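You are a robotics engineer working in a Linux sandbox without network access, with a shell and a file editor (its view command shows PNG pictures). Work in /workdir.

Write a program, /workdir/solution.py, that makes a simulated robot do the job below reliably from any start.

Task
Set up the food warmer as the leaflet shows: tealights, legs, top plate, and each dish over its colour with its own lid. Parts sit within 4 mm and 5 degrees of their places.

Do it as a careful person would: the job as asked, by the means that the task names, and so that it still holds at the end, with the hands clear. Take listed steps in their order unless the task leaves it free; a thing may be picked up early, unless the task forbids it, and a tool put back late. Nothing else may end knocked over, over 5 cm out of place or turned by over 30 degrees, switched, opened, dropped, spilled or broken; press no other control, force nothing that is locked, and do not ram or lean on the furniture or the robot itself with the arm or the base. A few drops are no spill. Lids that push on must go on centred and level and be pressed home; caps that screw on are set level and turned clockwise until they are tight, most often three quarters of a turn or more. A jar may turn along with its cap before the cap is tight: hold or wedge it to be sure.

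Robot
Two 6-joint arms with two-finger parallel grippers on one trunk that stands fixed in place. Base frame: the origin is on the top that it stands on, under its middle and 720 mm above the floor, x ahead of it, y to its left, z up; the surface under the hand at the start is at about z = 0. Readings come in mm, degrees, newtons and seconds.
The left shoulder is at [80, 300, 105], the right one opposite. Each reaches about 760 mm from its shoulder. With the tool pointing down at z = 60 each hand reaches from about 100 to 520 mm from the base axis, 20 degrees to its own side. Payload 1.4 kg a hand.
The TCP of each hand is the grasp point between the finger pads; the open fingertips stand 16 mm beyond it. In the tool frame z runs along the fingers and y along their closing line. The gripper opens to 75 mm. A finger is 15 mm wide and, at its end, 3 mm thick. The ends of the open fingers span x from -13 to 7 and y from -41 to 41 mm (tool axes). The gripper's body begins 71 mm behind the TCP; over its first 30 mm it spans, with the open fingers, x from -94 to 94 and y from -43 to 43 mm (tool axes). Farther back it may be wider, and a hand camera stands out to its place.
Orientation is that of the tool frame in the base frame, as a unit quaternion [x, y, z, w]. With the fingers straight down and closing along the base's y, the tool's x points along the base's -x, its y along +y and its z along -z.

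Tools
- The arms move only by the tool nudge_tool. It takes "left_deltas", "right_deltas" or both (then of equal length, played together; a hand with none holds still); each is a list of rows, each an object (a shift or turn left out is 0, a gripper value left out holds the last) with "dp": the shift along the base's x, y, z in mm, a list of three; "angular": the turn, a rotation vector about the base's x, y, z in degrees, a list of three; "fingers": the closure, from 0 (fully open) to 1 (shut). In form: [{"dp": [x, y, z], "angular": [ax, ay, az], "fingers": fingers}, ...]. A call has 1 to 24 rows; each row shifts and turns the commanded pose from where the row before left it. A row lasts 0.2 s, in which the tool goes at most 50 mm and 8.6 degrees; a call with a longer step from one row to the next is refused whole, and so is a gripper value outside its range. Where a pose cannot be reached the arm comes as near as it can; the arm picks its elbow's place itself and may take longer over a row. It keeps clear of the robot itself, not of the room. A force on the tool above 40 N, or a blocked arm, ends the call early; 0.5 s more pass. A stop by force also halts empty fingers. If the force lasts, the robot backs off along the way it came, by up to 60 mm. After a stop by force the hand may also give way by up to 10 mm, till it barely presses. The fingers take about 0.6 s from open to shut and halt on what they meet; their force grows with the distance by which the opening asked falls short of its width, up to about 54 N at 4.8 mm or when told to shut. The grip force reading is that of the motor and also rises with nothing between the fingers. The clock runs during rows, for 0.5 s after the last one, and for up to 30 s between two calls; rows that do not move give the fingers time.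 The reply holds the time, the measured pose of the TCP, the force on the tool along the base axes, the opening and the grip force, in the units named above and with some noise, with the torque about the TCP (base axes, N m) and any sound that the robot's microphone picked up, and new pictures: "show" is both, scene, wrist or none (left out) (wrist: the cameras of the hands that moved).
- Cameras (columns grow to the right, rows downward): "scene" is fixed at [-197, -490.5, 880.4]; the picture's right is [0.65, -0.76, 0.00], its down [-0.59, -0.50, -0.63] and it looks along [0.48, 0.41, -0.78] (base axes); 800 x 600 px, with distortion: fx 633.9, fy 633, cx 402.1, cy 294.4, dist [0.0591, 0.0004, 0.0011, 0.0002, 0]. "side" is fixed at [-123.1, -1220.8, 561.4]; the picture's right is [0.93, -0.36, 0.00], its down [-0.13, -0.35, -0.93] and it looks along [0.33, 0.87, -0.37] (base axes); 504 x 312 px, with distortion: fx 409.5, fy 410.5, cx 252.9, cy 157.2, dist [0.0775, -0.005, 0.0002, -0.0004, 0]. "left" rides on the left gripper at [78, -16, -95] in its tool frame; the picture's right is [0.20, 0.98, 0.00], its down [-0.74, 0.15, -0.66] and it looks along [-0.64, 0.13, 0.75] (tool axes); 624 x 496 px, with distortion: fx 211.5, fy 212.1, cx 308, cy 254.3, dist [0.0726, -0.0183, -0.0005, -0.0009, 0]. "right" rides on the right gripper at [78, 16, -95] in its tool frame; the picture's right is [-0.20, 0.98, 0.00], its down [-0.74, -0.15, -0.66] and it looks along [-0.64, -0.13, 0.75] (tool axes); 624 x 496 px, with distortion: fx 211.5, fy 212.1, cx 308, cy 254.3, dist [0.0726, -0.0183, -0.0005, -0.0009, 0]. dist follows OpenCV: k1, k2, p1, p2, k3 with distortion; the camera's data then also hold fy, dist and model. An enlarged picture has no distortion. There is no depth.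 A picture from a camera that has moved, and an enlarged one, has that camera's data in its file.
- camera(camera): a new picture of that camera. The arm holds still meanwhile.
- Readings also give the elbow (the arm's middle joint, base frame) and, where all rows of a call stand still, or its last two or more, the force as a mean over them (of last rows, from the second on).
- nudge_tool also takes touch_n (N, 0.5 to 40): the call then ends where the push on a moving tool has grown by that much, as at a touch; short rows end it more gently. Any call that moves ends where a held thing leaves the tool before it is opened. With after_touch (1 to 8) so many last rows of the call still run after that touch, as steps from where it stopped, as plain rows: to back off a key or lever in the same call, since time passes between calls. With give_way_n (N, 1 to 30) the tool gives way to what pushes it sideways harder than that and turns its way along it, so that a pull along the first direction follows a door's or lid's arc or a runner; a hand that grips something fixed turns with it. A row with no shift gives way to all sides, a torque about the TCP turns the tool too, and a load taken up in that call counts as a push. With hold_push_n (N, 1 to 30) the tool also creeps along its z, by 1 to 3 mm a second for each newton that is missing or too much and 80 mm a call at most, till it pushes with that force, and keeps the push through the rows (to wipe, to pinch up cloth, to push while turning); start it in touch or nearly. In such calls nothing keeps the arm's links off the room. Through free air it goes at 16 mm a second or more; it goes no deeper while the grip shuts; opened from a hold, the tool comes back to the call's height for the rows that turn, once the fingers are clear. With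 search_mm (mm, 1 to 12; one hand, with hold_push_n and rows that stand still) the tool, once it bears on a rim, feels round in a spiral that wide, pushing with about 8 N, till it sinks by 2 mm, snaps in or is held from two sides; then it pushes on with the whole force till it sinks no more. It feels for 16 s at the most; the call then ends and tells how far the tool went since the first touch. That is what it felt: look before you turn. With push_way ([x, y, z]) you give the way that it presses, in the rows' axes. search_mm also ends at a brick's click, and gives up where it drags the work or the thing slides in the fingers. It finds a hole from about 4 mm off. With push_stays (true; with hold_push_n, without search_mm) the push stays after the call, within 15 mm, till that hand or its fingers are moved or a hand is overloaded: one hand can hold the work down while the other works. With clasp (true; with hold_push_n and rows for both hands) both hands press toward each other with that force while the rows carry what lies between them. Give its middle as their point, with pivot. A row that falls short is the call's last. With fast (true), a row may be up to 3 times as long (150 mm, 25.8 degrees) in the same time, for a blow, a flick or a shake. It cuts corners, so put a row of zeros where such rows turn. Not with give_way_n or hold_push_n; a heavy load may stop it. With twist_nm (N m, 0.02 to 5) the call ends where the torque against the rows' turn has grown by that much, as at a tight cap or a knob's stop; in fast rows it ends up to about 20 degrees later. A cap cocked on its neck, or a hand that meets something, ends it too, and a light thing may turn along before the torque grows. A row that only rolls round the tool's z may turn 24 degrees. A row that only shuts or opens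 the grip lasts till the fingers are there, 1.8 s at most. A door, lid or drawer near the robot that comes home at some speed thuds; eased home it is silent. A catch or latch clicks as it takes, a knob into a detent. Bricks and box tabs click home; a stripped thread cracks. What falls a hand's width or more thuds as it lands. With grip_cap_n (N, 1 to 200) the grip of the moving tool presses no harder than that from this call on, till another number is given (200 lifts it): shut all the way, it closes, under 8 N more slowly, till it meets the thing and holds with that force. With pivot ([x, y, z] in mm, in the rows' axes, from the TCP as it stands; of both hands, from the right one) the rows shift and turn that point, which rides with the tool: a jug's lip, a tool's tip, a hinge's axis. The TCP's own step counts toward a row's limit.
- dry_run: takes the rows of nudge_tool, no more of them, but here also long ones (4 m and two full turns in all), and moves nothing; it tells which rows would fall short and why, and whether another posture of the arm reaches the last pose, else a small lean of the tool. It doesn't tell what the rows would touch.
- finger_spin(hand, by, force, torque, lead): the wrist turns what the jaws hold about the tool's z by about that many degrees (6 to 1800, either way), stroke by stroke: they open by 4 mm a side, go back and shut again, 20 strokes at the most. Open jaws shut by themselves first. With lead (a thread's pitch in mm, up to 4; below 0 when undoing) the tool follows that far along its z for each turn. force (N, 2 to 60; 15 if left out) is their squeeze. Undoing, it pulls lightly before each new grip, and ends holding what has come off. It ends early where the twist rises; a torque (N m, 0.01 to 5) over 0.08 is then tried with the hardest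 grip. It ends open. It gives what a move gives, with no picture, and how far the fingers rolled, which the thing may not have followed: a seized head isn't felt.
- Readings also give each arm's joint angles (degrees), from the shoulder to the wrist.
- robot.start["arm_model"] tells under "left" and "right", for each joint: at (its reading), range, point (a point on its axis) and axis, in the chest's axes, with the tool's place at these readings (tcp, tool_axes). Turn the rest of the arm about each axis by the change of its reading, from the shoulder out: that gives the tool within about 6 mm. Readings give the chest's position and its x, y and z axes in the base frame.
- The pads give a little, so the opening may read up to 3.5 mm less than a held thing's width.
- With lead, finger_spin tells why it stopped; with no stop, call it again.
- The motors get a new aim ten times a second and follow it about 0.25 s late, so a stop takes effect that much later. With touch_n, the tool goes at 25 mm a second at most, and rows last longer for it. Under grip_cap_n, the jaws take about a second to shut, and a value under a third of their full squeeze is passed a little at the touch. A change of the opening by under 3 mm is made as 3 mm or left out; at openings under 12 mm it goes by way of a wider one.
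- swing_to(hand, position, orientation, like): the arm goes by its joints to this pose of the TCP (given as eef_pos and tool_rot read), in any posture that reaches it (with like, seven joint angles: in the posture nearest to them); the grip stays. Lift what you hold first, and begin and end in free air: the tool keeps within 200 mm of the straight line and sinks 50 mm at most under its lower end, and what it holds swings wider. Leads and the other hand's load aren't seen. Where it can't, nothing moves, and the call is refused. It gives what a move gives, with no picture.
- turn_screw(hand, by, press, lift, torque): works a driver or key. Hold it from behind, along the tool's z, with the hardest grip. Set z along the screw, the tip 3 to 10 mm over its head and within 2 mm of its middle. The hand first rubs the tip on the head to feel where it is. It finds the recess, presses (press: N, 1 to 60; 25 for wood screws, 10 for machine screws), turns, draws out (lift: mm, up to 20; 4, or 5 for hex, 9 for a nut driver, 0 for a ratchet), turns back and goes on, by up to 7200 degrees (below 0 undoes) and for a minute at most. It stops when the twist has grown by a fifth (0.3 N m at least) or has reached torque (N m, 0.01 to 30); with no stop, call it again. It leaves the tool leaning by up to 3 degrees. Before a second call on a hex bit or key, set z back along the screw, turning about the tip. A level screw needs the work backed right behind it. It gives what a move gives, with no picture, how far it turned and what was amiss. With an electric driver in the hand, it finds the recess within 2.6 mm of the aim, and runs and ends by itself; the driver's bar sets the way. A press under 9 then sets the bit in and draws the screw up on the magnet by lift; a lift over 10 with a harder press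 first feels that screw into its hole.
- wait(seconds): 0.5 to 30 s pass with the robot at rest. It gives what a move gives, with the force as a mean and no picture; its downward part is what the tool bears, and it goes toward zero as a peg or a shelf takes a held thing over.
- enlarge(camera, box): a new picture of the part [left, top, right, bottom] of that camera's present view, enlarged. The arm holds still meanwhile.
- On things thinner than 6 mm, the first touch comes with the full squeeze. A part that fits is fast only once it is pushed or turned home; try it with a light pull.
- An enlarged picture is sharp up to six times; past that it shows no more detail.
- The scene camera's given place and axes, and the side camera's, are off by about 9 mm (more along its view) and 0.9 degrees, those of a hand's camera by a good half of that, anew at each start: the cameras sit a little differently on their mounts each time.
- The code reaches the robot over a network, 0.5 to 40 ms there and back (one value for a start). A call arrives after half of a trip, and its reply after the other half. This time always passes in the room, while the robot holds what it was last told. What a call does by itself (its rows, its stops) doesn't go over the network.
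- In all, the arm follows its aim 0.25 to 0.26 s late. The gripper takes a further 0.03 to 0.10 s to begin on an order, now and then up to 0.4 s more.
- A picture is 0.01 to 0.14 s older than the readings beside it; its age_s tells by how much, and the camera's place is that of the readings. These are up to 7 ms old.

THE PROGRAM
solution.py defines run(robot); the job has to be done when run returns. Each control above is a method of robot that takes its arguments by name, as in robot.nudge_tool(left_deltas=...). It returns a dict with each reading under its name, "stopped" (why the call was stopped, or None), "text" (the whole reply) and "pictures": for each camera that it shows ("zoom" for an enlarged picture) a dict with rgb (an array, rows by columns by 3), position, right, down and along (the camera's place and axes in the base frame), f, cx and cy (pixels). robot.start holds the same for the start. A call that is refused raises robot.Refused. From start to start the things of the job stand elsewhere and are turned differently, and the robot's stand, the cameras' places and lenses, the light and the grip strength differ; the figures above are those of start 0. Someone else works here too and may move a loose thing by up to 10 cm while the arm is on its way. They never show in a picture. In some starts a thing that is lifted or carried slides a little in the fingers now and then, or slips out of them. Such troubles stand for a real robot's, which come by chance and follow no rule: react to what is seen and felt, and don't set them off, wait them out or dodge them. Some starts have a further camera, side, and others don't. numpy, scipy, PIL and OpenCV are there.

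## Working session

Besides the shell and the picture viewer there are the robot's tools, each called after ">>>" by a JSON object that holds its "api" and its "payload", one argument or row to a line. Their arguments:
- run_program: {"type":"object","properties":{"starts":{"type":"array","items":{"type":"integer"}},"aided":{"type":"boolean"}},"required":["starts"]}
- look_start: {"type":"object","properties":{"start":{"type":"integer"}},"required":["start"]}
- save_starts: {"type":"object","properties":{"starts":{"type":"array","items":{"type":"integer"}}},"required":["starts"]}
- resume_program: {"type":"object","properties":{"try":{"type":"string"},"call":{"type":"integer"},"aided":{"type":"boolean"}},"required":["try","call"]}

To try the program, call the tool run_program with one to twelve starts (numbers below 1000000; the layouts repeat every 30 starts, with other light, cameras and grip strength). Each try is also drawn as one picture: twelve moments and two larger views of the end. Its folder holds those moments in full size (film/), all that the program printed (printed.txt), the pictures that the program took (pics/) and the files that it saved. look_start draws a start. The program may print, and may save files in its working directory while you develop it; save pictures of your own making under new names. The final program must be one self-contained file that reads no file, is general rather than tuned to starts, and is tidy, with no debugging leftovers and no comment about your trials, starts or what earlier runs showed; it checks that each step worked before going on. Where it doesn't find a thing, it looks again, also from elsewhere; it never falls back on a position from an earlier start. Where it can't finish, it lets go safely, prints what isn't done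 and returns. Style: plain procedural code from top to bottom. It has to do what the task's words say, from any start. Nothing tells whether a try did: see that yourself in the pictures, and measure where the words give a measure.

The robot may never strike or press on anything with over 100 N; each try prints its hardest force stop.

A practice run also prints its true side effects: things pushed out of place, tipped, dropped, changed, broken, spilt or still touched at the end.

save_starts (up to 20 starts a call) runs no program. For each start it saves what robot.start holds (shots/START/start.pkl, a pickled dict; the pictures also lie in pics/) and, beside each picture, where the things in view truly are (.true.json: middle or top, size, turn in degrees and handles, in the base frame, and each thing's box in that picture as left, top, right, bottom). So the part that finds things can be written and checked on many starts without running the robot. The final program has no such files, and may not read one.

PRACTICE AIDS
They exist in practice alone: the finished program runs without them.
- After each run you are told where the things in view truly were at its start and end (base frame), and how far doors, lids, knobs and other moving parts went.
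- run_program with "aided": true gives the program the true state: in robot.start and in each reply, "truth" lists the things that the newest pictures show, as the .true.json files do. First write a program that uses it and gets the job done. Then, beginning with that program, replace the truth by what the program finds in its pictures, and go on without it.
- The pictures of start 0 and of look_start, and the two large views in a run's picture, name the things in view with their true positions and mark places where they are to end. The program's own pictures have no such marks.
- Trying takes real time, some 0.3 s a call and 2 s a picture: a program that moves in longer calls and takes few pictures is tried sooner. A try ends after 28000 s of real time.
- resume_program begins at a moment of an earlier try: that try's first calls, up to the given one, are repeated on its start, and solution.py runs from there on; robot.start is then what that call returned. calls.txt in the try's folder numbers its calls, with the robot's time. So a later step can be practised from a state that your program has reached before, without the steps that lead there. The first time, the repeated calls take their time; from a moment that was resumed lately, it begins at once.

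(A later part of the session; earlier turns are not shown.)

View /workdir/runs/003_start2/pics/002_zoom.png

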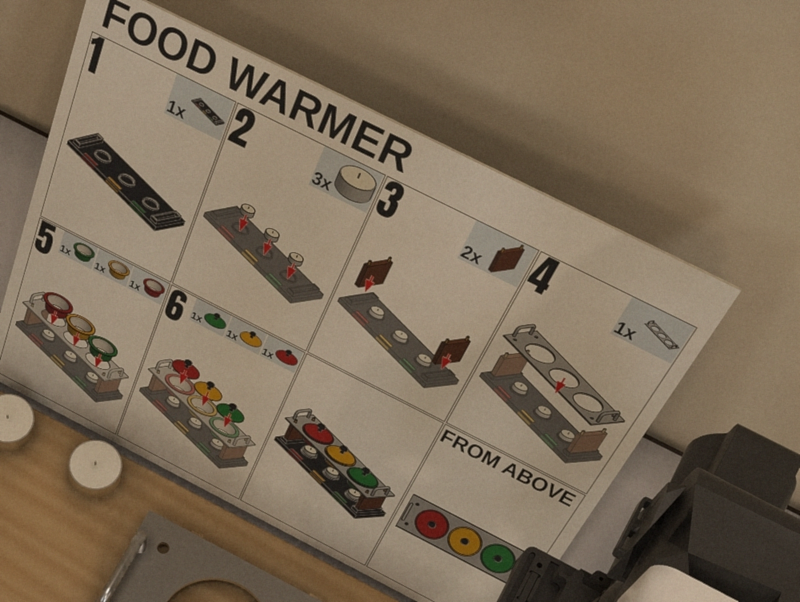

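View /workdir/runs/003_start2/pics/007_zoom.png

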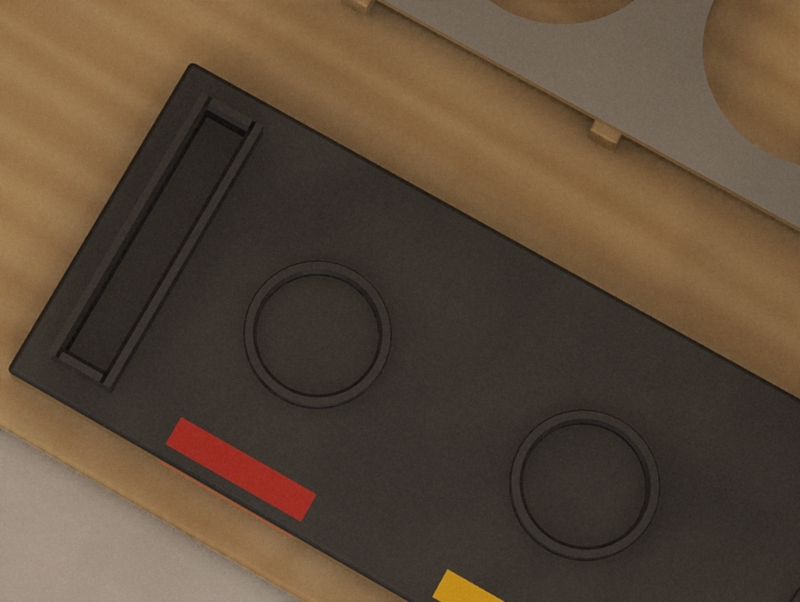

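View /workdir/runs/003_start2/pics/008_zoom.png

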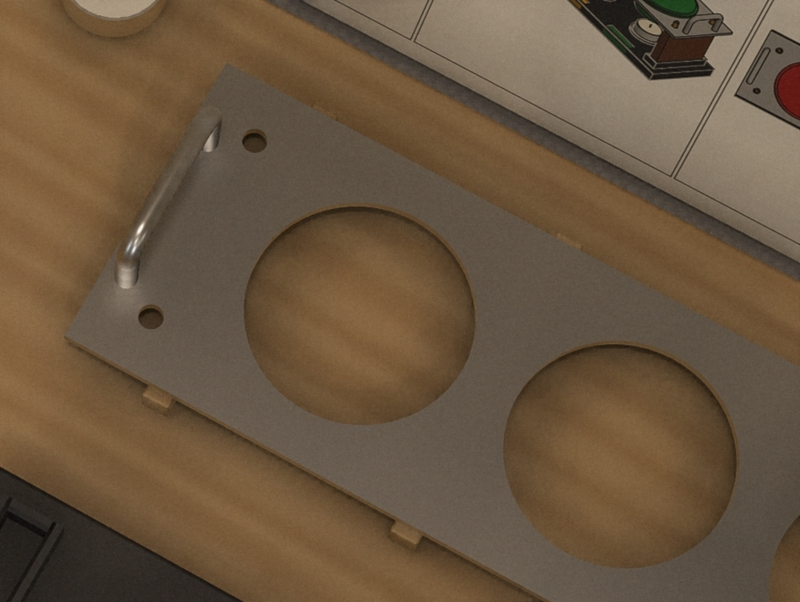

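View /workdir/runs/003_start2/pics/009_zoom.png

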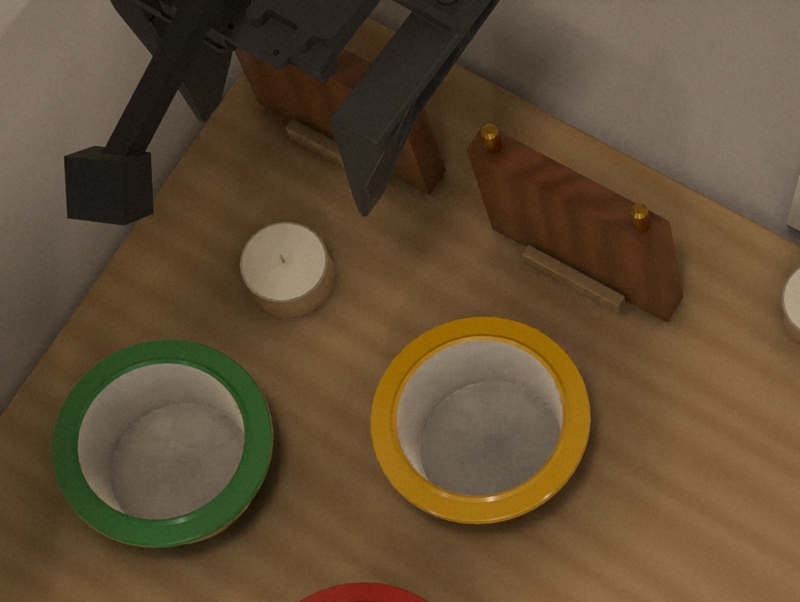

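```bash
cd /workdir && cat > solution.py <<'EOF'
import numpy as np, cv2
from scipy.spatial.transform import Rotation as R
def run(robot):
    cmd=np.zeros(3)
    p0=np.array(robot.start["right_eef_pos"])
    def go(dp,n=1,still=0,**k):
        nonlocal cmd
        r=robot.nudge_tool(right_deltas=[{"dp":[v/n for v in dp]}]*n+[{"dp":[0,0,0]}]*still,**k)
        cmd=cmd+dp
        p=np.array(r["right_eef_pos"])-p0
        rv=(R.from_quat(r["right_tool_rot"])*R.from_quat([0,1,0,0]).inv()).as_rotvec(degrees=True)
        print("t%.1f"%r["t"],dp,"cmd",cmd,"err",(p-cmd).round(1),"rot",rv.round(1),"F",r["right_wrist_force"],r["stopped"])
        return r
    go([0,0,0]);go([0,0,0])
    r=go([-120,100,0],5)
    print(r["text"]); print(r.keys())
    go([0,0,0]);go([0,0,0],1,4)
    for d in ([1,0,0],[-1,0,0],[0,1,0],[0,-1,0],[0,0,1],[0,0,-1]):
        for i in range(7): go([2*v for v in d])
    go([0,0,-40],4)
    go([0,0,40],4)
    go([0,0,-40],20)
    go([0,0,40],20)
EOF
```

```text
(no output)
```

>>> {"api": "run_program", "payload": {
  "starts": [2],
  "aided": true
}}

```text
start 2: the program ran to its end; ended at 47 s after 51 calls; force stops 0; side effects: none; picture: runs/004_start2/film.png
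truly, at the start (base frame, mm): warmer leg middle [441.0, 215.0, 53.0], turned 0.0 degrees; warmer leg middle [441.0, 338.0, 53.0], turned 0.0 degrees; top plate middle [406.0, -190.0, 40.0], turned -90.0 degrees; tealight middle [473.0, 40.0, 16.0], turned -90.0 degrees; red dish middle [221.0, 185.0, 27.0], turned -90.0 degrees; red dish lid middle [331.0, -450.0, 29.0], turned -90.0 degrees; tealight middle [473.0, 112.0, 16.0], turned -90.0 degrees; yellow dish middle [346.0, 205.0, 27.0], turned -90.0 degrees; yellow dish lid middle [445.0, -450.0, 29.0], turned -90.0 degrees; tealight middle [371.0, 325.0, 16.0], turned -90.0 degrees; green dish middle [271.0, 315.0, 27.0], turned -90.0 degrees; green dish lid middle [217.0, -450.0, 29.0], turned -90.0 degrees; warmer base middle [241.0, -190.0, 21.0], turned -90.0 degrees; warmer parts board middle [331.0, -60.0, 10.0], turned -90.0 degrees; blue drying cloth middle [602.0, -497.0, 22.0], its own corners [[544.0, -388.0, 1.0], [603.0, -503.0, 1.0], [513.0, -625.0, 13.0], [666.0, -511.0, 1.0]], 18% lying open; food warmer leaflet middle [599.0, -60.0, 133.0], turned -90.0 degrees
truly, at the end (base frame, mm): warmer leg middle [441.0, 215.0, 53.0], turned 0.0 degrees; warmer leg middle [441.0, 338.0, 53.0], turned 0.0 degrees; top plate middle [406.0, -190.0, 40.0], turned -90.0 degrees; tealight middle [473.0, 40.0, 16.0], turned -90.0 degrees; red dish middle [221.0, 185.0, 27.0], turned -90.0 degrees; red dish lid middle [331.0, -450.0, 29.0], turned -90.0 degrees; tealight middle [473.0, 112.0, 16.0], turned -90.0 degrees; yellow dish middle [346.0, 205.0, 27.0], turned -90.0 degrees; yellow dish lid middle [445.0, -450.0, 29.0], turned -90.0 degrees; tealight middle [371.0, 325.0, 16.0], turned -90.0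 degrees; green dish middle [271.0, 315.0, 27.0], turned -90.0 degrees; green dish lid middle [217.0, -450.0, 29.0], turned -90.0 degrees; warmer base middle [241.0, -190.0, 21.0], turned -90.0 degrees; warmer parts board middle [331.0, -60.0, 10.0], turned -90.0 degrees; food warmer leaflet middle [599.0, -60.0, 133.0], turned -90.0 degrees
120.  110.    0.] err [0.  0.7 0.4] rot [0.  1.4 0. ] F [2.2, 1.6, 0.9] None
t22.6 [0, -2, 0] cmd [-120.  108.    0.] err [-1.4 -0.4 -1. ] rot [-0.1  1.7  0. ] F [0.7, 0.8, 1.3] None
t23.3 [0, -2, 0] cmd [-120.  106.    0.] err [-1.4 -0.5 -1.2] rot [-0.1  1.7 -0.1] F [0.7, 0.7, 0.3] None
t24.1 [0, -2, 0] cmd [-120.  104.    0.] err [-1.8  0.4 -1.5] rot [-0.1  1.7 -0.1] F [1.7, 0.7, 0.5] None
t24.8 [0, -2, 0] cmd [-120.  102.    0.] err [-0.7 -0.5 -1.4] rot [-0.1  1.8 -0.1] F [2.4, 1.9, 1.7] None
t25.5 [0, -2, 0] cmd [-120.  100.    0.] err [-0.1  0.  -0.9] rot [ 0.   1.7 -0.1] F [1.4, 0.9, 0.0] None
t26.2 [0, 0, 2] cmd [-120.  100.    2.] err [-1.1 -0.3 -1.5] rot [-0.1  1.8  0. ] F [-0.7, 0.5, -0.3] None
t26.9 [0, 0, 2] cmd [-120.  100.    4.] err [-0.1 -0.2 -0.8] rot [0.  1.7 0. ] F [-0.4, -0.7, -0.4] None
t27.7 [0, 0, 2] cmd [-120.  100.    6.] err [ 0.   0.1 -1. ] rot [0.  1.7 0. ] F [-0.7, -0.7, -0.6] None
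t28.4 [0, 0, 2] cmd [-120.  100.    8.] err [-0.3  0.  -1.3] rot [-0.1  1.7  0. ] F [-0.1, -0.5, -1.1] None
t29.1 [0, 0, 2] cmd [-120.  100.   10.] err [-0.8 -0.6 -1.1] rot [-0.1  1.8  0. ] F [1.4, 0.2, -0.5] None
t29.8 [0, 0, 2] cmd [-120.  100.   12.] err [-1.  -0.4 -2.3] rot [-0.1  1.8  0. ] F [-0.2, -0.3, -0.1] None
t30.6 [0, 0, 2] cmd [-120.  100.   14.] err [-0.4  0.1 -1.4] rot [0.  1.7 0. ] F [-1.5, -0.7, -1.8] None
t31.3 [0, 0, -2] cmd [-120.  100.   12.] err [ 0.2 -0.3  0.5] rot [0.  1.6 0. ] F [0.6, 0.3, 2.3] None
t32.0 [0, 0, -2] cmd [-120.  100.   10.] err [-1.   0.6  1. ] rot [0.  1.7 0.2] F [2.5, 0.6, 2.1] None
t32.7 [0, 0, -2] cmd [-120.  100.    8.] err [-0.5 -0.5  0.8] rot [0.  1.7 0. ] F [1.1, 0.9, 0.3] None
t33.5 [0, 0, -2] cmd [-120.  100.    6.] err [-0.8 -0.5  1. ] rot [-0.1  1.8  0. ] F [0.3, 1.2, 0.8] None
t34.2 [0, 0, -2] cmd [-120.  100.    4.] err [-0.2  0.1  1.1] rot [0.  1.6 0. ] F [-1.1, 0.7, 1.2] None
t34.9 [0, 0, -2] cmd [-120.  100.    2.] err [-0.1 -0.4  1.6] rot [0.  1.5 0. ] F [3.7, 2.5, 2.7] None
t35.6 [0, 0, -2] cmd [-120.  100.    0.] err [-0.9  0.3  0.2] rot [0.  1.7 0.1] F [0.9, -0.1, 0.7] None
t36.9 [0, 0, -40] cmd [-120.  100.  -40.] err [ 0.6 -0.3  1.4] rot [0.1 1.3 0. ] F [-0.4, 0.5, 0.4] None
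t38.3 [0, 0, 40] cmd [-120.  100.    0.] err [-0.9 -1.  -0.8] rot [-0.1  1.8  0. ] F [-1.4, 0.8, -2.2] None
t42.8 [0, 0, -40] cmd [-120.  100.  -40.] err [-0.9 -0.1  2.2] rot [0.1 1.4 0. ] F [3.4, 0.6, 0.5] None
t47.3 [0, 0, 40] cmd [-120.  100.    0.] err [-0.1 -1.  -1. ] rot [ 0.   1.7 -0.1] F [2.8, 2.4, 0.4] None
```

```bash
cd /workdir && cat $(ls -d runs/* | tail -1)/printed.txt | cut -c1-400
```

```text
t0.8 [0, 0, 0] cmd [0. 0. 0.] err [0.  0.2 0. ] rot [0.1 1.6 0. ] F [-0.1, -0.3, -0.1] None
t1.5 [0, 0, 0] cmd [0. 0. 0.] err [0.  0.2 0. ] rot [0.1 1.6 0. ] F [-0.1, 0.4, 0.0] None
t3.0 [-120, 100, 0] cmd [-120.  100.    0.] err [ 4.1 -1.1  0.5] rot [ 0.   1.7 -0.1] F [4.1, 0.3, 2.1] None
t: 3.0
left_eef_pos: [397.4, 296.9, 113.8]
left_tool_rot: [0.0, 1.0, -0.002, -0.011]
left_wrist_force: [1.6, -0.3, 0.5]
left_ft_torque: [-0.01, 0.01, 0.0]
left_opening: 75.0
left_gripper_force: 0.1
left_joint angles: [0.4, 25.7, 0.0, 75.7, 79.9, 89.8, 0.4]
left_elbow: [195.1, 298.9, 342.9]
right_eef_pos: [282.3, -198.1, 120.8]
right_tool_rot: [0.001, 1.0, 0.0, -0.015]
right_wrist_force: [4.1, 0.3, 2.1]
right_ft_torque: [0.01, 0.0, 0.08]
right_opening: 75.0
right_gripper_force: 0.2
right_joint angles: [20.6, 4.3, 0.0, 101.4, 75.9, 89.4, 20.7]
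right_elbow: [97.0, -285.9, 367.8]
right joints allow a turn about the tool's z of: [100.0, -150.0]
chest position: [-0.0, -0.1, 104.9]
chest axes: [[1.0, 0.0, 0.0], [0.0, 1.0, 0.0], [0.0, 0.0, 1.0]]
dict_keys(['stopped', 'text', 't', 'left_eef_pos', 'left_tool_rot', 'left_wrist_force', 'left_ft_torque', 'left_opening', 'left_gripper_force', 'left_joint angles', 'left_elbow', 'right_eef_pos', 'right_tool_rot', 'right_wrist_force', 'right_ft_torque', 'right_opening', 'right_gripper_force', 'right_joint angles', 'right_elbow', "right joints allow a turn about the tool's z of", 'chest position', 
t3.7 [0, 0, 0] cmd [-120.  100.    0.] err [ 4.  -1.2  0.5] rot [ 0.   1.7 -0.1] F [1.2, 0.7, 0.8] None
t5.2 [0, 0, 0] cmd [-120.  100.    0.] err [ 4.  -1.2  0.5] rot [ 0.   1.7 -0.1] F [1.7, 1.1, 1.1] None
t6.0 [2, 0, 0] cmd [-118.  100.    0.] err [ 2.2 -1.7  0.4] rot [-0.1  1.8 -0.1] F [-3.2, -1.3, -1.5] None
t6.7 [2, 0, 0] cmd [-116.  100.    0.] err [ 1.1 -1.5  1.1] rot [ 0.   1.6 -0.1] F [-0.6, -1.4, -0.3] None
t7.4 [2, 0, 0] cmd [-114.  100.    0.] err [-0.8 -1.6  1.1] rot [ 0.   1.5 -0.1] F [-1.2, -0.3, -0.3] None
t8.2 [2, 0, 0] cmd [-112.  100.    0.] err [-0.6 -1.6  0.7] rot [ 0.   1.6 -0.1] F [-1.6, -0.6, -0.5] None
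t8.9 [2, 0, 0] cmd [-110.  100.    0.] err [-0.5 -0.8  0.8] rot [0.  1.5 0. ] F [2.8, 0.8, 0.6] None
t9.6 [2, 0, 0] cmd [-108.  100.    0.] err [-2.  -1.  -0.4] rot [ 0.   1.7 -0.1] F [1.2, 0.5, 0.0] None
t10.3 [2, 0, 0] cmd [-106.  100.    0.] err [-1.3 -0.5  0.9] rot [ 0.   1.5 -0.1] F [-1.2, -0.6, -0.5] None
t11.0 [-2, 0, 0] cmd [-108.  100.    0.] err [ 0.6 -0.3  0.9] rot [ 0.1  1.5 -0.1] F [0.4, 0.5, -0.3] None
t11.8 [-2, 0, 0] cmd [-110.  100.    0.] err [ 0.4 -1.   0.4] rot [0.  1.6 0. ] F [0.9, 1.5, 1.2] None
t12.5 [-2, 0, 0] cmd [-112.  100.    0.] err [ 0.8 -0.7 -0.3] rot [-0.1  1.7  0. ] F [0.4, 0.5, 0.2] None
t13.2 [-2, 0, 0] cmd [-114.  100.    0.] err [ 0.4 -1.3 -0.3] rot [-0.1  1.7  0. ] F [1.2, 0.1, 0.6] None
t13.9 [-2, 0, 0] cmd [-116.  100.    0.] err [ 0.6 -1.4  0.3] rot [0.  1.6 0. ] F [2.2, 1.2, 0.3] None
t14.7 [-2, 0, 0] cmd [-118.  100.    0.] err [ 0.  -1.1 -0.1] rot [0.  1.7 0. ] F [0.7, 1.2, 0.0] None
t15.4 [-2, 0, 0] cmd [-120.  100.    0.] err [ 0.2 -0.7 -0.2] rot [-0.1  1.8  0. ] F [2.3, -0.3, 1.0] None
t16.1 [0, 2, 0] cmd [-120.  102.    0.] err [-0.1 -1.2 -0.5] rot [-0.1  1.7  0. ] F [1.9, 0.2, 0.3] None
t16.8 [0, 2, 0] cmd [-120.  104.    0.] err [-0.7 -1.8 -0.4] rot [-0.1  1.7  0. ] F [0.3, -0.7, -0.6] None
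t17.5 [0, 2, 0] cmd [-120.  106.    0.] err [-0.4 -2.6 -0.5] rot [-0.1  1.7  0. ] F [-0.2, -1.1, -1.0] None
t18.3 [0, 2, 0] cmd [-120.  108.    0.] err [-0.6 -2.  -0.4] rot [-0.1  1.7  0. ] F [-1.5, -1.6, -1.0] None
t19.0 [0, 2, 0] cmd [-120.  110.    0.] err [-0.7 -1.6 -0.4] rot [0.  1.6 0. ] F [-3.4, -1.9, -2.3] None
t19.7 [0, 2, 0] cmd [-120.  112.    0.] err [-1.  -1.8 -0.5] rot [0.  1.5 0. ] F [-2.3, -2.6, -0.7] None
t20.4 [0, 2, 0] cmd [-120.  114.    0.] err [-0.2 -1.6  0.2] rot [0.  1.4 0. ] F [-1.0, 0.2, 0.0] None
t21.2 [0, -2, 0] cmd [-120.  112.    0.] err [-0.4 -0.3  0.5] rot [0.  1.4 0. ] F [0.1, -0.6, -0.4] None
t21.9 [0, -2, 0] cmd [-120.  110.    0.] err [0.  0.7 0.4] rot [0.  1.4 0. ] F [2.2, 1.6, 0.9] None
t22.6 [0, -2, 0] cmd [-120.  108.    0.] err [-1.4 -0.4 -1. ] rot [-0.1  1.7  0. ] F [0.7, 0.8, 1.3] None
t23.3 [0, -2, 0] cmd [-120.  106.    0.] err [-1.4 -0.5 -1.2] rot [-0.1  1.7 -0.1] F [0.7, 0.7, 0.3] None
t24.1 [0, -2, 0] cmd [-120.  104.    0.] err [-1.8  0.4 -1.5] rot [-0.1  1.7 -0.1] F [1.7, 0.7, 0.5] None
t24.8 [0, -2, 0] cmd [-120.  102.    0.] err [-0.7 -0.5 -1.4] rot [-0.1  1.8 -0.1] F [2.4, 1.9, 1.7] None
t25.5 [0, -2, 0] cmd [-120.  100.    0.] err [-0.1  0.  -0.9] rot [ 0.   1.7 -0.1] F [1.4, 0.9, 0.0] None
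t26.2 [0, 0, 2] cmd [-120.  100.    2.] err [-1.1 -0.3 -1.5] rot [-0.1  1.8  0. ] F [-0.7, 0.5, -0.3] None
t26.9 [0, 0, 2] cmd [-120.  100.    4.] err [-0.1 -0.2 -0.8] rot [0.  1.7 0. ] F [-0.4, -0.7, -0.4] None
t27.7 [0, 0, 2] cmd [-120.  100.    6.] err [ 0.   0.1 -1. ] rot [0.  1.7 0. ] F [-0.7, -0.7, -0.6] None
t28.4 [0, 0, 2] cmd [-120.  100.    8.] err [-0.3  0.  -1.3] rot [-0.1  1.7  0. ] F [-0.1, -0.5, -1.1] None
t29.1 [0, 0, 2] cmd [-120.  100.   10.] err [-0.8 -0.6 -1.1] rot [-0.1  1.8  0. ] F [1.4, 0.2, -0.5] None
t29.8 [0, 0, 2] cmd [-120.  100.   12.] err [-1.  -0.4 -2.3] rot [-0.1  1.8  0. ] F [-0.2, -0.3, -0.1] None
t30.6 [0, 0, 2] cmd [-120.  100.   14.] err [-0.4  0.1 -1.4] rot [0.  1.7 0. ] F [-1.5, -0.7, -1.8] None
t31.3 [0, 0, -2] cmd [-120.  100.   12.] err [ 0.2 -0.3  0.5] rot [0.  1.6 0. ] F [0.6, 0.3, 2.3] None
t32.0 [0, 0, -2] cmd [-120.  100.   10.] err [-1.   0.6  1. ] rot [0.  1.7 0.2] F [2.5, 0.6, 2.1] None
t32.7 [0, 0, -2] cmd [-120.  100.    8.] err [-0.5 -0.5  0.8] rot [0.  1.7 0. ] F [1.1, 0.9, 0.3] None
t33.5 [0, 0, -2] cmd [-120.  100.    6.] err [-0.8 -0.5  1. ] rot [-0.1  1.8  0. ] F [0.3, 1.2, 0.8] None
t34.2 [0, 0, -2] cmd [-120.  100.    4.] err [-0.2  0.1  1.1] rot [0.  1.6 0. ] F [-1.1, 0.7, 1.2] None
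t34.9 [0, 0, -2] cmd [-120.  100.    2.] err [-0.1 -0.4  1.6] rot [0.  1.5 0. ] F [3.7, 2.5, 2.7] None
t35.6 [0, 0, -2] cmd [-120.  100.    0.] err [-0.9  0.3  0.2] rot [0.  1.7 0.1] F [0.9, -0.1, 0.7] None
t36.9 [0, 0, -40] cmd [-120.  100.  -40.] err [ 0.6 -0.3  1.4] rot [0.1 1.3 0. ] F [-0.4, 0.5, 0.4] None
t38.3 [0, 0, 40] cmd [-120.  100.    0.] err [-0.9 -1.  -0.8] rot [-0.1  1.8  0. ] F [-1.4, 0.8, -2.2] None
t42.8 [0, 0, -40] cmd [-120.  100.  -40.] err [-0.9 -0.1  2.2] rot [0.1 1.4 0. ] F [3.4, 0.6, 0.5] None
t47.3 [0, 0, 40] cmd [-120.  100.    0.] err [-0.1 -1.  -1. ] rot [ 0.   1.7 -0.1] F [2.8, 2.4, 0.4] None
```

```bash
cd /workdir
cat > kin.py <<'EOF'
import numpy as np
from scipy.spatial.transform import Rotation as Rot
def pose(p,Rm):
    T=np.eye(4);T[:3,:3]=Rm;T[:3,3]=p;return T
def rotv(v): return Rot.from_rotvec(np.radians(v)).as_matrix()
DOWN=np.diag([-1.,1,-1])
def tool_R(yaw,tilt=0,az=None):
    """yaw of tool about z, tilt outward along azimuth az"""
    if az is None: az=yaw
    ax=np.array([np.sin(np.radians(az)),-np.cos(np.radians(az)),0])
    return rotv(ax*tilt)@rotv([0,0,yaw])@DOWN
def read(r,s): return pose(r[s+"_eef_pos"],Rot.from_quat(r[s+"_tool_rot"]).as_matrix())
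def fk(m,q,chest=(0,0,105)):
    T=np.eye(4);axes=[]
    for i in range(7):
        a=np.array(m['axis'][i]);p=np.array(m['point'][i])+chest
        axes.append((T[:3,:3]@p+T[:3,3],T[:3,:3]@a))
        Rm=rotv(a*(q[i]-m['at'][i]))
        T=T@pose(p-Rm@p,Rm)
    return T@pose(np.array(m['tcp'])+chest,np.array(m['tool_axes']).T),axes
def ik(m,Tg,q):
    q=np.array(q,float)
    for it in range(40):
        T,axes=fk(m,q)
        e=np.r_[Tg[:3,3]-T[:3,3],200*Rot.from_matrix(Tg[:3,:3]@T[:3,:3].T).as_rotvec()]
        if np.linalg.norm(e)<0.05: break
        J=np.array([np.r_[np.cross(a,T[:3,3]-p),200*a] for p,a in axes]).T
        dq=np.degrees(J.T@np.linalg.solve(J@J.T+25*np.eye(6),e))
        q+=dq*min(1,20/np.abs(dq).max())
    rg=np.array(m['range']);mg=np.minimum(q-rg[:,0],rg[:,1]-q);mg[2]=99
    return q,np.linalg.norm(e),mg.min()
EOF
cat > collect_body.py <<'EOF'
import pickle
def run(robot):
    st={'r':robot.start}; data=[]
    def move(goals,fingers=None,speed=25):
        for rep in range(2):
            d={};n=1
            for s,T in goals.items():
                C=read(st['r'],s)
                dp=T[:3,3]-C[:3,3];dr=Rot.from_matrix(T[:3,:3]@C[:3,:3].T).as_rotvec(degrees=True)
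                d[s]=(dp,dr);n=max(n,int(np.ceil(max(np.linalg.norm(dp)/speed,np.linalg.norm(dr)/6))))
            n=min(n,24)
            kw={s+"_deltas":[dict({"dp":list(dp/n),"angular":list(dr/n)},**({} if fingers is None else {"fingers":fingers}))]*n for s,(dp,dr) in d.items()}
            st['r']=robot.nudge_tool(**kw)
            if 'reach' in st['r']['text'] or st['r']['stopped']: print(st['r']['stopped'],[l for l in st['r']['text'].split('\n') if 'reach' in l])
    def P(s,rad,az,z,tilt=0,yaw=None):
        y0=300 if s=='left' else -300
        return pose([60+rad*np.cos(np.radians(az)),y0+rad*np.sin(np.radians(az)),z],tool_R(az if yaw is None else yaw,tilt,az))
    def snap(s,box=None,tag=''):
        r=robot.camera(camera=s) if box is None else robot.enlarge(camera=s,box=box)
        pic=list(r['pictures'].values())[0]
        data.append(dict(cam=s,box=box,tag=tag,pic=pic,r={k:v for k,v in st['r'].items() if k not in('pictures','truth')}))
    move({'left':P('left',300,0,170,10),'right':P('right',300,0,170,10)})
    move({'left':P('left',200,0,160,0),'right':P('right',200,-10,160,0)})
    snap('left');snap('right')
    move({'left':P('left',200,20,160,0),'right':P('right',220,-70,160,0)})
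    snap('scene')
    p=robot.start['pictures']['scene']
    def proj(X):
        d=np.array(X)-p['position'];z=d@p['along']
        return p['cx']+p['f']*(d@p['right'])/z,p['cy']+p['f']*(d@p['down'])/z,p['f']/z
    for tag,X,rad in [('base1',(241,-90,20),110),('base2',(241,-290,20),110),('plate1',(406,-90,30),110),('plate2',(406,-290,30),110),('legs',(441,276,50),120),('dish',(280,220,30),130),('lid',(280,-450,30),115),('tea',(473,76,16),70)]:
        u,v,k=proj(X);w=max(rad*k,67);h=w*.75
        u=np.clip(u,w,800-w);v=np.clip(v,h,600-h)
        snap('scene',[int(u-w),int(v-h),int(u+w),int(v+h)],tag)
    move({'left':P('left',200,0,160,0),'right':P('right',200,-10,160,0)})
    L=[(200,-30,160,0),(200,-60,160,0),(300,-60,140,0),(350,-60,110,0),(380,-55,150,15),(380,-35,150,15),(440,-30,110,20),(380,-15,170,15),(330,-10,170,10,-60),(300,0,150,5),(220,-30,100,0),(200,0,160,0)]
    Rr=[(200,20,160,0),(200,50,160,0),(250,48,110,0),(200,30,80,0),(180,-10,80,0),(220,-35,110,0),(330,-30,110,0),(340,-10,110,0),(350,15,110,0),(300,20,150,5,0),(280,45,150,5,0),(200,0,160,0)]
    for a,b in zip(L,Rr):
        move({'left':P('left',*a),'right':P('right',*b)})
        snap('left');snap('right')
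        snap('left',[156,30,468,278]);snap('right',[156,30,468,278])
    for f in (0.5,0.8,1.0,0.0):
        st['r']=robot.nudge_tool(left_deltas=[{"fingers":f}],right_deltas=[{"fingers":f}])
        for s in('left','right'):
            snap(s,None,'fing');snap(s,[208,170,416,335],'fing')
    pickle.dump(dict(data=data,model=robot.start['arm_model']),open('data.pkl','wb'))
EOF
cat kin.py collect_body.py > solution.py
python3 - <<'EOF'
from kin import *
import pickle
s=pickle.load(open('shots/0/start.pkl','rb'))
m=s['arm_model']['right']
for tilt in (0,5,10,15,20,25):
    out=[]
    for rad in (120,160,200,250,300,350,400,450,500,550):
        ok=[z for z in range(20,330,10) if (lambda t:t[1]<1 and t[2]>2)(ik(m,pose([60+rad,-300,z],tool_R(0,tilt)),m['at']))]
        out.append('%d:%s'%(rad,(min(ok),max(ok)) if ok else None))
    print(tilt,' '.join(out))
EOF
```

```text
0 120:(20, 140) 160:(20, 160) 200:(20, 170) 250:(20, 170) 300:(20, 160) 350:(20, 130) 400:(20, 100) 450:(20, 40) 500:None 550:None
5 120:(20, 160) 160:(20, 170) 200:(20, 180) 250:(20, 180) 300:(20, 180) 350:(20, 160) 400:(20, 130) 450:(20, 80) 500:None 550:None
10 120:(20, 170) 160:(20, 190) 200:(20, 200) 250:(20, 200) 300:(20, 200) 350:(20, 190) 400:(20, 160) 450:(20, 120) 500:(20, 40) 550:None
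15 120:(20, 180) 160:(20, 200) 200:(20, 220) 250:(20, 230) 300:(20, 220) 350:(20, 210) 400:(20, 190) 450:(20, 150) 500:(20, 90) 550:None
20 120:(20, 190) 160:(20, 220) 200:(20, 240) 250:(20, 250) 300:(20, 250) 350:(20, 240) 400:(20, 220) 450:(20, 190) 500:(20, 130) 550:(20, 30)
25 120:(20, 210) 160:(20, 240) 200:(20, 260) 250:(20, 270) 300:(20, 270) 350:(20, 260) 400:(20, 250) 450:(20, 220) 500:(20, 170) 550:(20, 80)
```

>>> {"api": "run_program", "payload": {
  "starts": [2,3,9]
}}

```text
start 2: the program ran to its end; ended at 48 s after 111 calls; force stops 0; side effects: none; picture: runs/005_start2/film.png
truly, at the start (base frame, mm): warmer leg middle [441.0, 215.0, 53.0], turned 0.0 degrees; warmer leg middle [441.0, 338.0, 53.0], turned 0.0 degrees; top plate middle [406.0, -190.0, 40.0], turned -90.0 degrees; tealight middle [473.0, 40.0, 16.0], turned -90.0 degrees; red dish middle [221.0, 185.0, 27.0], turned -90.0 degrees; red dish lid middle [331.0, -450.0, 29.0], turned -90.0 degrees; tealight middle [473.0, 112.0, 16.0], turned -90.0 degrees; yellow dish middle [346.0, 205.0, 27.0], turned -90.0 degrees; yellow dish lid middle [445.0, -450.0, 29.0], turned -90.0 degrees; tealight middle [371.0, 325.0, 16.0], turned -90.0 degrees; green dish middle [271.0, 315.0, 27.0], turned -90.0 degrees; green dish lid middle [217.0, -450.0, 29.0], turned -90.0 degrees; warmer base middle [241.0, -190.0, 21.0], turned -90.0 degrees; warmer parts board middle [331.0, -60.0, 10.0], turned -90.0 degrees; blue drying cloth middle [602.0, -497.0, 22.0], its own corners [[544.0, -388.0, 1.0], [603.0, -503.0, 1.0], [513.0, -625.0, 13.0], [666.0, -511.0, 1.0]], 18% lying open; food warmer leaflet middle [599.0, -60.0, 133.0], turned -90.0 degrees
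truly, at the end (base frame, mm): warmer leg middle [441.0, 215.0, 53.0], turned 0.0 degrees; warmer leg middle [441.0, 338.0, 53.0], turned 0.0 degrees; top plate middle [406.0, -190.0, 40.0], turned -90.0 degrees; tealight middle [473.0, 40.0, 16.0], turned -90.0 degrees; red dish middle [221.0, 185.0, 27.0], turned -90.0 degrees; red dish lid middle [331.0, -450.0, 29.0], turned -90.0 degrees; tealight middle [473.0, 112.0, 16.0], turned -90.0 degrees; yellow dish middle [346.0, 205.0, 27.0], turned -90.0 degrees; yellow dish lid middle [445.0, -450.0, 29.0], turned -90.0 degrees; tealight middle [371.0, 325.0, 16.0], turned -90.0 degrees; green dish middle [271.0, 315.0, 27.0], turned -90.0 degrees; green dish lid middle [217.0, -450.0, 29.0], turned -90.0 degrees; warmer base middle [241.0, -190.0, 21.0], turned -90.0 degrees; warmer parts board middle [331.0, -60.0, 10.0], turned -90.0 degrees; food warmer leaflet middle [599.0, -60.0, 133.0], turned -90.0 degrees; blue drying cloth middle [602.0, -497.0, 22.0], its own corners [[544.0, -388.0, 1.0], [603.0, -503.0, 1.0], [513.0, -625.0, 13.0], [666.0, -511.0, 1.0]], 18% lying open
None ['left hand out of reach, approached as far as the arm can: row 2 (row 2: the arm would meet the other arm; short by 4.0 mm and 0.0 degrees)']
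None ['left hand out of reach, approached as far as the arm can: row 1 (row 1: the arm would meet the other arm; short by 20.0 mm and 0.0 degrees)']
None ['left hand out of reach, approached as far as the arm can: row 4 (row 4: the arm would meet the other arm; short by 14.0 mm and 0.0 degrees)']

start 3: the program ran to its end; ended at 48 s after 111 calls; force stops 0; side effects: none; picture: runs/005_start3/film.png
truly, at the start (base frame, mm): warmer leg middle [441.0, 215.0, 53.0], turned 0.0 degrees; warmer leg middle [441.0, 338.0, 53.0], turned 0.0 degrees; top plate middle [406.0, -190.0, 40.0], turned -90.0 degrees; tealight middle [473.0, 40.0, 16.0], turned -90.0 degrees; red dish middle [221.0, 185.0, 27.0], turned -90.0 degrees; red dish lid middle [331.0, -450.0, 29.0], turned -90.0 degrees; tealight middle [473.0, 112.0, 16.0], turned -90.0 degrees; yellow dish middle [346.0, 205.0, 27.0], turned -90.0 degrees; yellow dish lid middle [445.0, -450.0, 29.0], turned -90.0 degrees; tealight middle [371.0, 325.0, 16.0], turned -90.0 degrees; green dish middle [271.0, 315.0, 27.0], turned -90.0 degrees; green dish lid middle [217.0, -450.0, 29.0], turned -90.0 degrees; warmer base middle [241.0, -190.0, 21.0], turned -90.0 degrees; warmer parts board middle [331.0, -60.0, 10.0], turned -90.0 degrees; blue drying cloth middle [602.0, -497.0, 22.0], its own corners [[544.0, -388.0, 1.0], [603.0, -503.0, 1.0], [513.0, -625.0, 13.0], [666.0, -511.0, 1.0]], 18% lying open; food warmer leaflet middle [599.0, -60.0, 133.0], turned -90.0 degrees
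truly, at the end (base frame, mm): warmer leg middle [441.0, 215.0, 53.0], turned 0.0 degrees; warmer leg middle [441.0, 338.0, 53.0], turned 0.0 degrees; top plate middle [406.0, -190.0, 40.0], turned -90.0 degrees; tealight middle [473.0, 40.0, 16.0], turned -90.0 degrees; red dish middle [221.0, 185.0, 27.0], turned -90.0 degrees; red dish lid middle [331.0, -450.0, 29.0], turned -90.0 degrees; tealight middle [473.0, 112.0, 16.0], turned -90.0 degrees; yellow dish middle [346.0, 205.0, 27.0], turned -90.0 degrees; yellow dish lid middle [445.0, -450.0, 29.0], turned -90.0 degrees; tealight middle [371.0, 325.0, 16.0], turned -90.0 degrees; green dish middle [271.0, 315.0, 27.0], turned -90.0 degrees; green dish lid middle [217.0, -450.0, 29.0], turned -90.0 degrees; warmer base middle [241.0, -190.0, 21.0], turned -90.0 degrees; warmer parts board middle [331.0, -60.0, 10.0], turned -90.0 degrees; food warmer leaflet middle [599.0, -60.0, 133.0], turned -90.0 degrees; blue drying cloth middle [602.0, -497.0, 22.0], its own corners [[544.0, -388.0, 1.0], [603.0, -503.0, 1.0], [513.0, -625.0, 13.0], [666.0, -511.0, 1.0]], 18% lying open
None ['left hand out of reach, approached as far as the arm can: row 2 (row 2: the arm would meet the other arm; short by 8.0 mm and 0.0 degrees)']
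None ['left hand out of reach, approached as far as the arm can: row 1 (row 1: the arm would meet the other arm; short by 21.0 mm and 0.0 degrees)']

start 9: the program ran to its end; ended at 50 s after 111 calls; force stops 0; side effects: none; picture: runs/005_start9/film.png
truly, at the start (base frame, mm): warmer leg middle [441.0, 215.0, 53.0], turned 0.0 degrees; warmer leg middle [441.0, 338.0, 53.0], turned 0.0 degrees; top plate middle [406.0, -190.0, 40.0], turned -90.0 degrees; tealight middle [473.0, 40.0, 16.0], turned -90.0 degrees; red dish middle [221.0, 185.0, 27.0], turned -90.0 degrees; red dish lid middle [331.0, -450.0, 29.0], turned -90.0 degrees; tealight middle [473.0, 112.0, 16.0], turned -90.0 degrees; yellow dish middle [346.0, 205.0, 27.0], turned -90.0 degrees; yellow dish lid middle [445.0, -450.0, 29.0], turned -90.0 degrees; tealight middle [371.0, 325.0, 16.0], turned -90.0 degrees; green dish middle [271.0, 315.0, 27.0], turned -90.0 degrees; green dish lid middle [217.0, -450.0, 29.0], turned -90.0 degrees; warmer base middle [241.0, -190.0, 21.0], turned -90.0 degrees; warmer parts board middle [331.0, -60.0, 10.0], turned -90.0 degrees; blue drying cloth middle [602.0, -497.0, 22.0], its own corners [[544.0, -388.0, 1.0], [603.0, -503.0, 1.0], [513.0, -625.0, 13.0], [666.0, -511.0, 1.0]], 18% lying open; food warmer leaflet middle [599.0, -60.0, 133.0], turned -90.0 degrees
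truly, at the end (base frame, mm): warmer leg middle [441.0, 215.0, 53.0], turned 0.0 degrees; warmer leg middle [441.0, 338.0, 53.0], turned 0.0 degrees; top plate middle [406.0, -190.0, 40.0], turned -90.0 degrees; tealight middle [473.0, 40.0, 16.0], turned -90.0 degrees; red dish middle [221.0, 185.0, 27.0], turned -90.0 degrees; red dish lid middle [331.0, -450.0, 29.0], turned -90.0 degrees; tealight middle [473.0, 112.0, 16.0], turned -90.0 degrees; yellow dish middle [346.0, 205.0, 27.0], turned -90.0 degrees; yellow dish lid middle [445.0, -450.0, 29.0], turned -90.0 degrees; tealight middle [371.0, 325.0, 16.0], turned -90.0 degrees; green dish middle [271.0, 315.0, 27.0], turned -90.0 degrees; green dish lid middle [217.0, -450.0, 29.0], turned -90.0 degrees; warmer base middle [241.0, -190.0, 21.0], turned -90.0 degrees; warmer parts board middle [331.0, -60.0, 10.0], turned -90.0 degrees; food warmer leaflet middle [599.0, -60.0, 133.0], turned -90.0 degrees; blue drying cloth middle [602.0, -497.0, 22.0], its own corners [[544.0, -388.0, 1.0], [603.0, -503.0, 1.0], [513.0, -625.0, 13.0], [666.0, -511.0, 1.0]], 18% lying open
stopped in row 3 (right hand): the arm was blocked (forearm on the other arm); the commanded pose is now the measured one ['left hand out of reach, approached as far as the arm can: row 2 (row 2: the arm would meet the other arm; short by 5.0 mm and 0.0 degrees)']
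None ['left hand out of reach, approached as far as the arm can: row 1 (row 1: the arm would meet the other arm; short by 7.0 mm and 0.0 degrees)']
None ['left hand out of reach, approached as far as the arm can: row 1 (row 1: the arm would meet the other arm; short by 13.0 mm and 0.0 degrees)']
None ['left hand out of reach, approached as far as the arm can: row 5 (row 5: the arm would meet the other arm; short by 4.0 mm and 0.0 degrees)']
```

```bash
cd /workdir; cat > dv.py <<'EOF'
import pickle,cv2,numpy as np
def load(n): return pickle.load(open(f'runs/005_start{n}/data.pkl','rb'))
def montage(ims,cols,path,size=None,labels=None):
    out=[]
    for i,im in enumerate(ims):
        im=np.ascontiguousarray(im[:,:,::-1])
        if size: im=cv2.resize(im,size,interpolation=cv2.INTER_AREA)
        if labels: cv2.putText(im,str(labels[i]),(5,20),0,0.7,(0,255,255),2)
        out.append(im)
    while len(out)%cols: out.append(np.zeros_like(out[0]))
    cv2.imwrite(path,np.vstack([np.hstack(out[i:i+cols]) for i in range(0,len(out),cols)]))
def gam(im,g=0.65): return (255*(im/255.)**g).astype(np.uint8)
EOF
python3 -c "
from dv import *
d=load(3)['data']
print([(i,x['cam'][0],x['tag']) for i,x in enumerate(d) if x['tag']])
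montage([gam(d[i]['pic']['rgb']) for i in (3,5,7,8,9,10)],2,'tmp/a.png',(800,600))
"
```

```text
[(3, 's', 'base1'), (4, 's', 'base2'), (5, 's', 'plate1'), (6, 's', 'plate2'), (7, 's', 'legs'), (8, 's', 'dish'), (9, 's', 'lid'), (10, 's', 'tea'), (59, 'l', 'fing'), (60, 'l', 'fing'), (61, 'r', 'fing'), (62, 'r', 'fing'), (63, 'l', 'fing'), (64, 'l', 'fing'), (65, 'r', 'fing'), (66, 'r', 'fing'), (67, 'l', 'fing'), (68, 'l', 'fing'), (69, 'r', 'fing'), (70, 'r', 'fing'), (71, 'l', 'fing'), (72, 'l', 'fing'), (73, 'r', 'fing'), (74, 'r', 'fing')]
```

View /workdir/tmp/a.png

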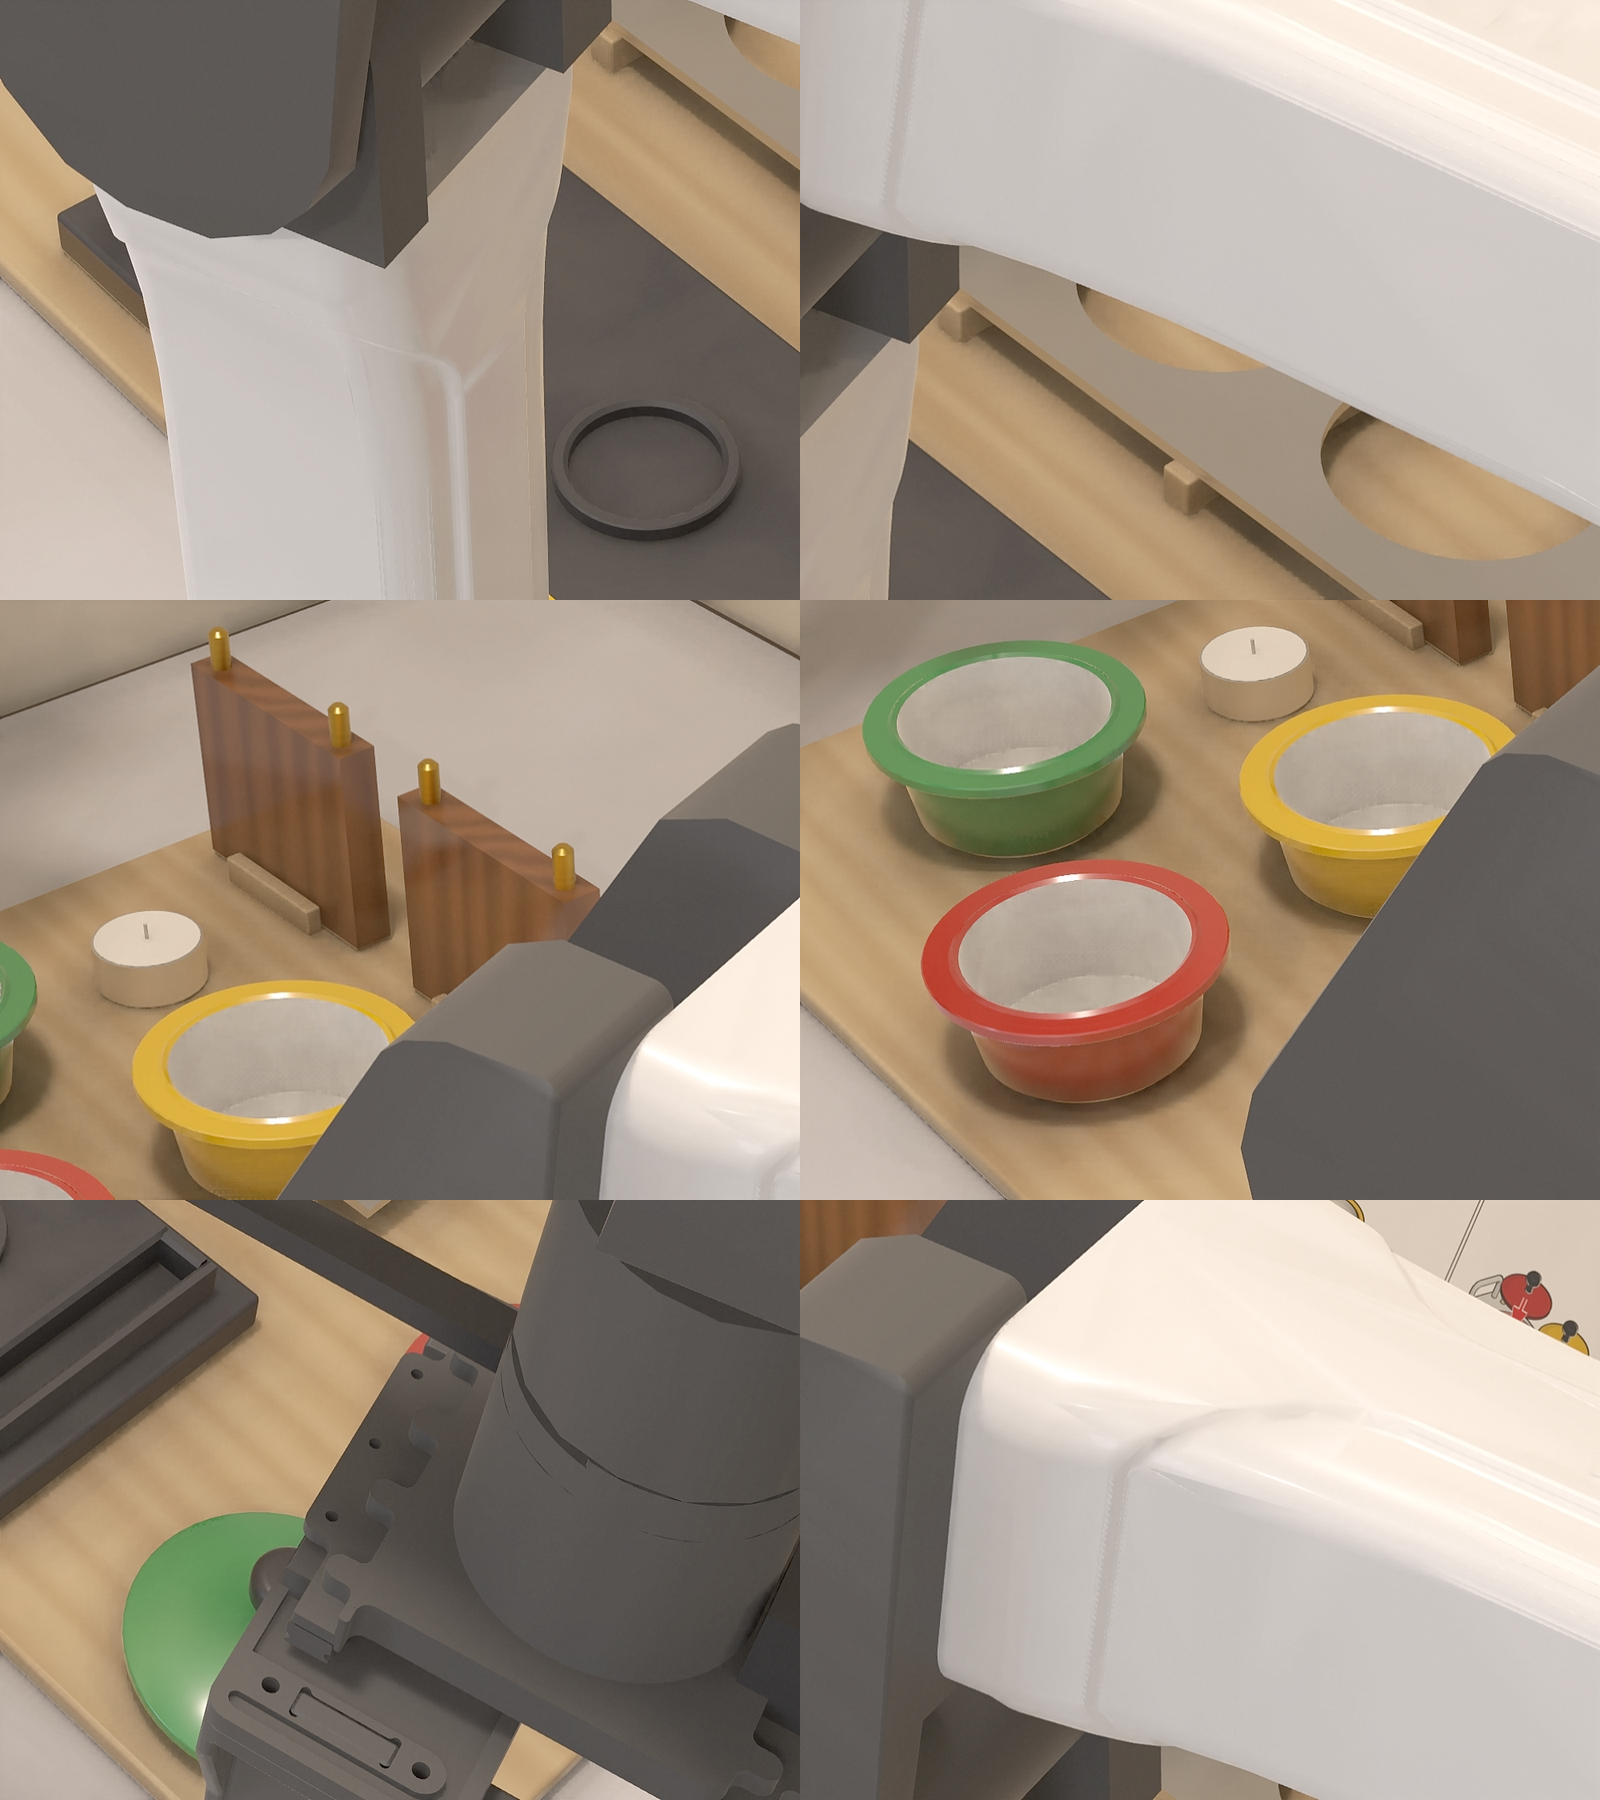

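```bash
cd /workdir && python3 -c "
from dv import *
d=load(2)['data']
idx=[11,15,27,35,39,12,16,24,32,40,44,48]
montage([gam(d[i]['pic']['rgb'],0.8) for i in idx],3,'tmp/a.png',None,idx)
"
```

```text
(no output)
```

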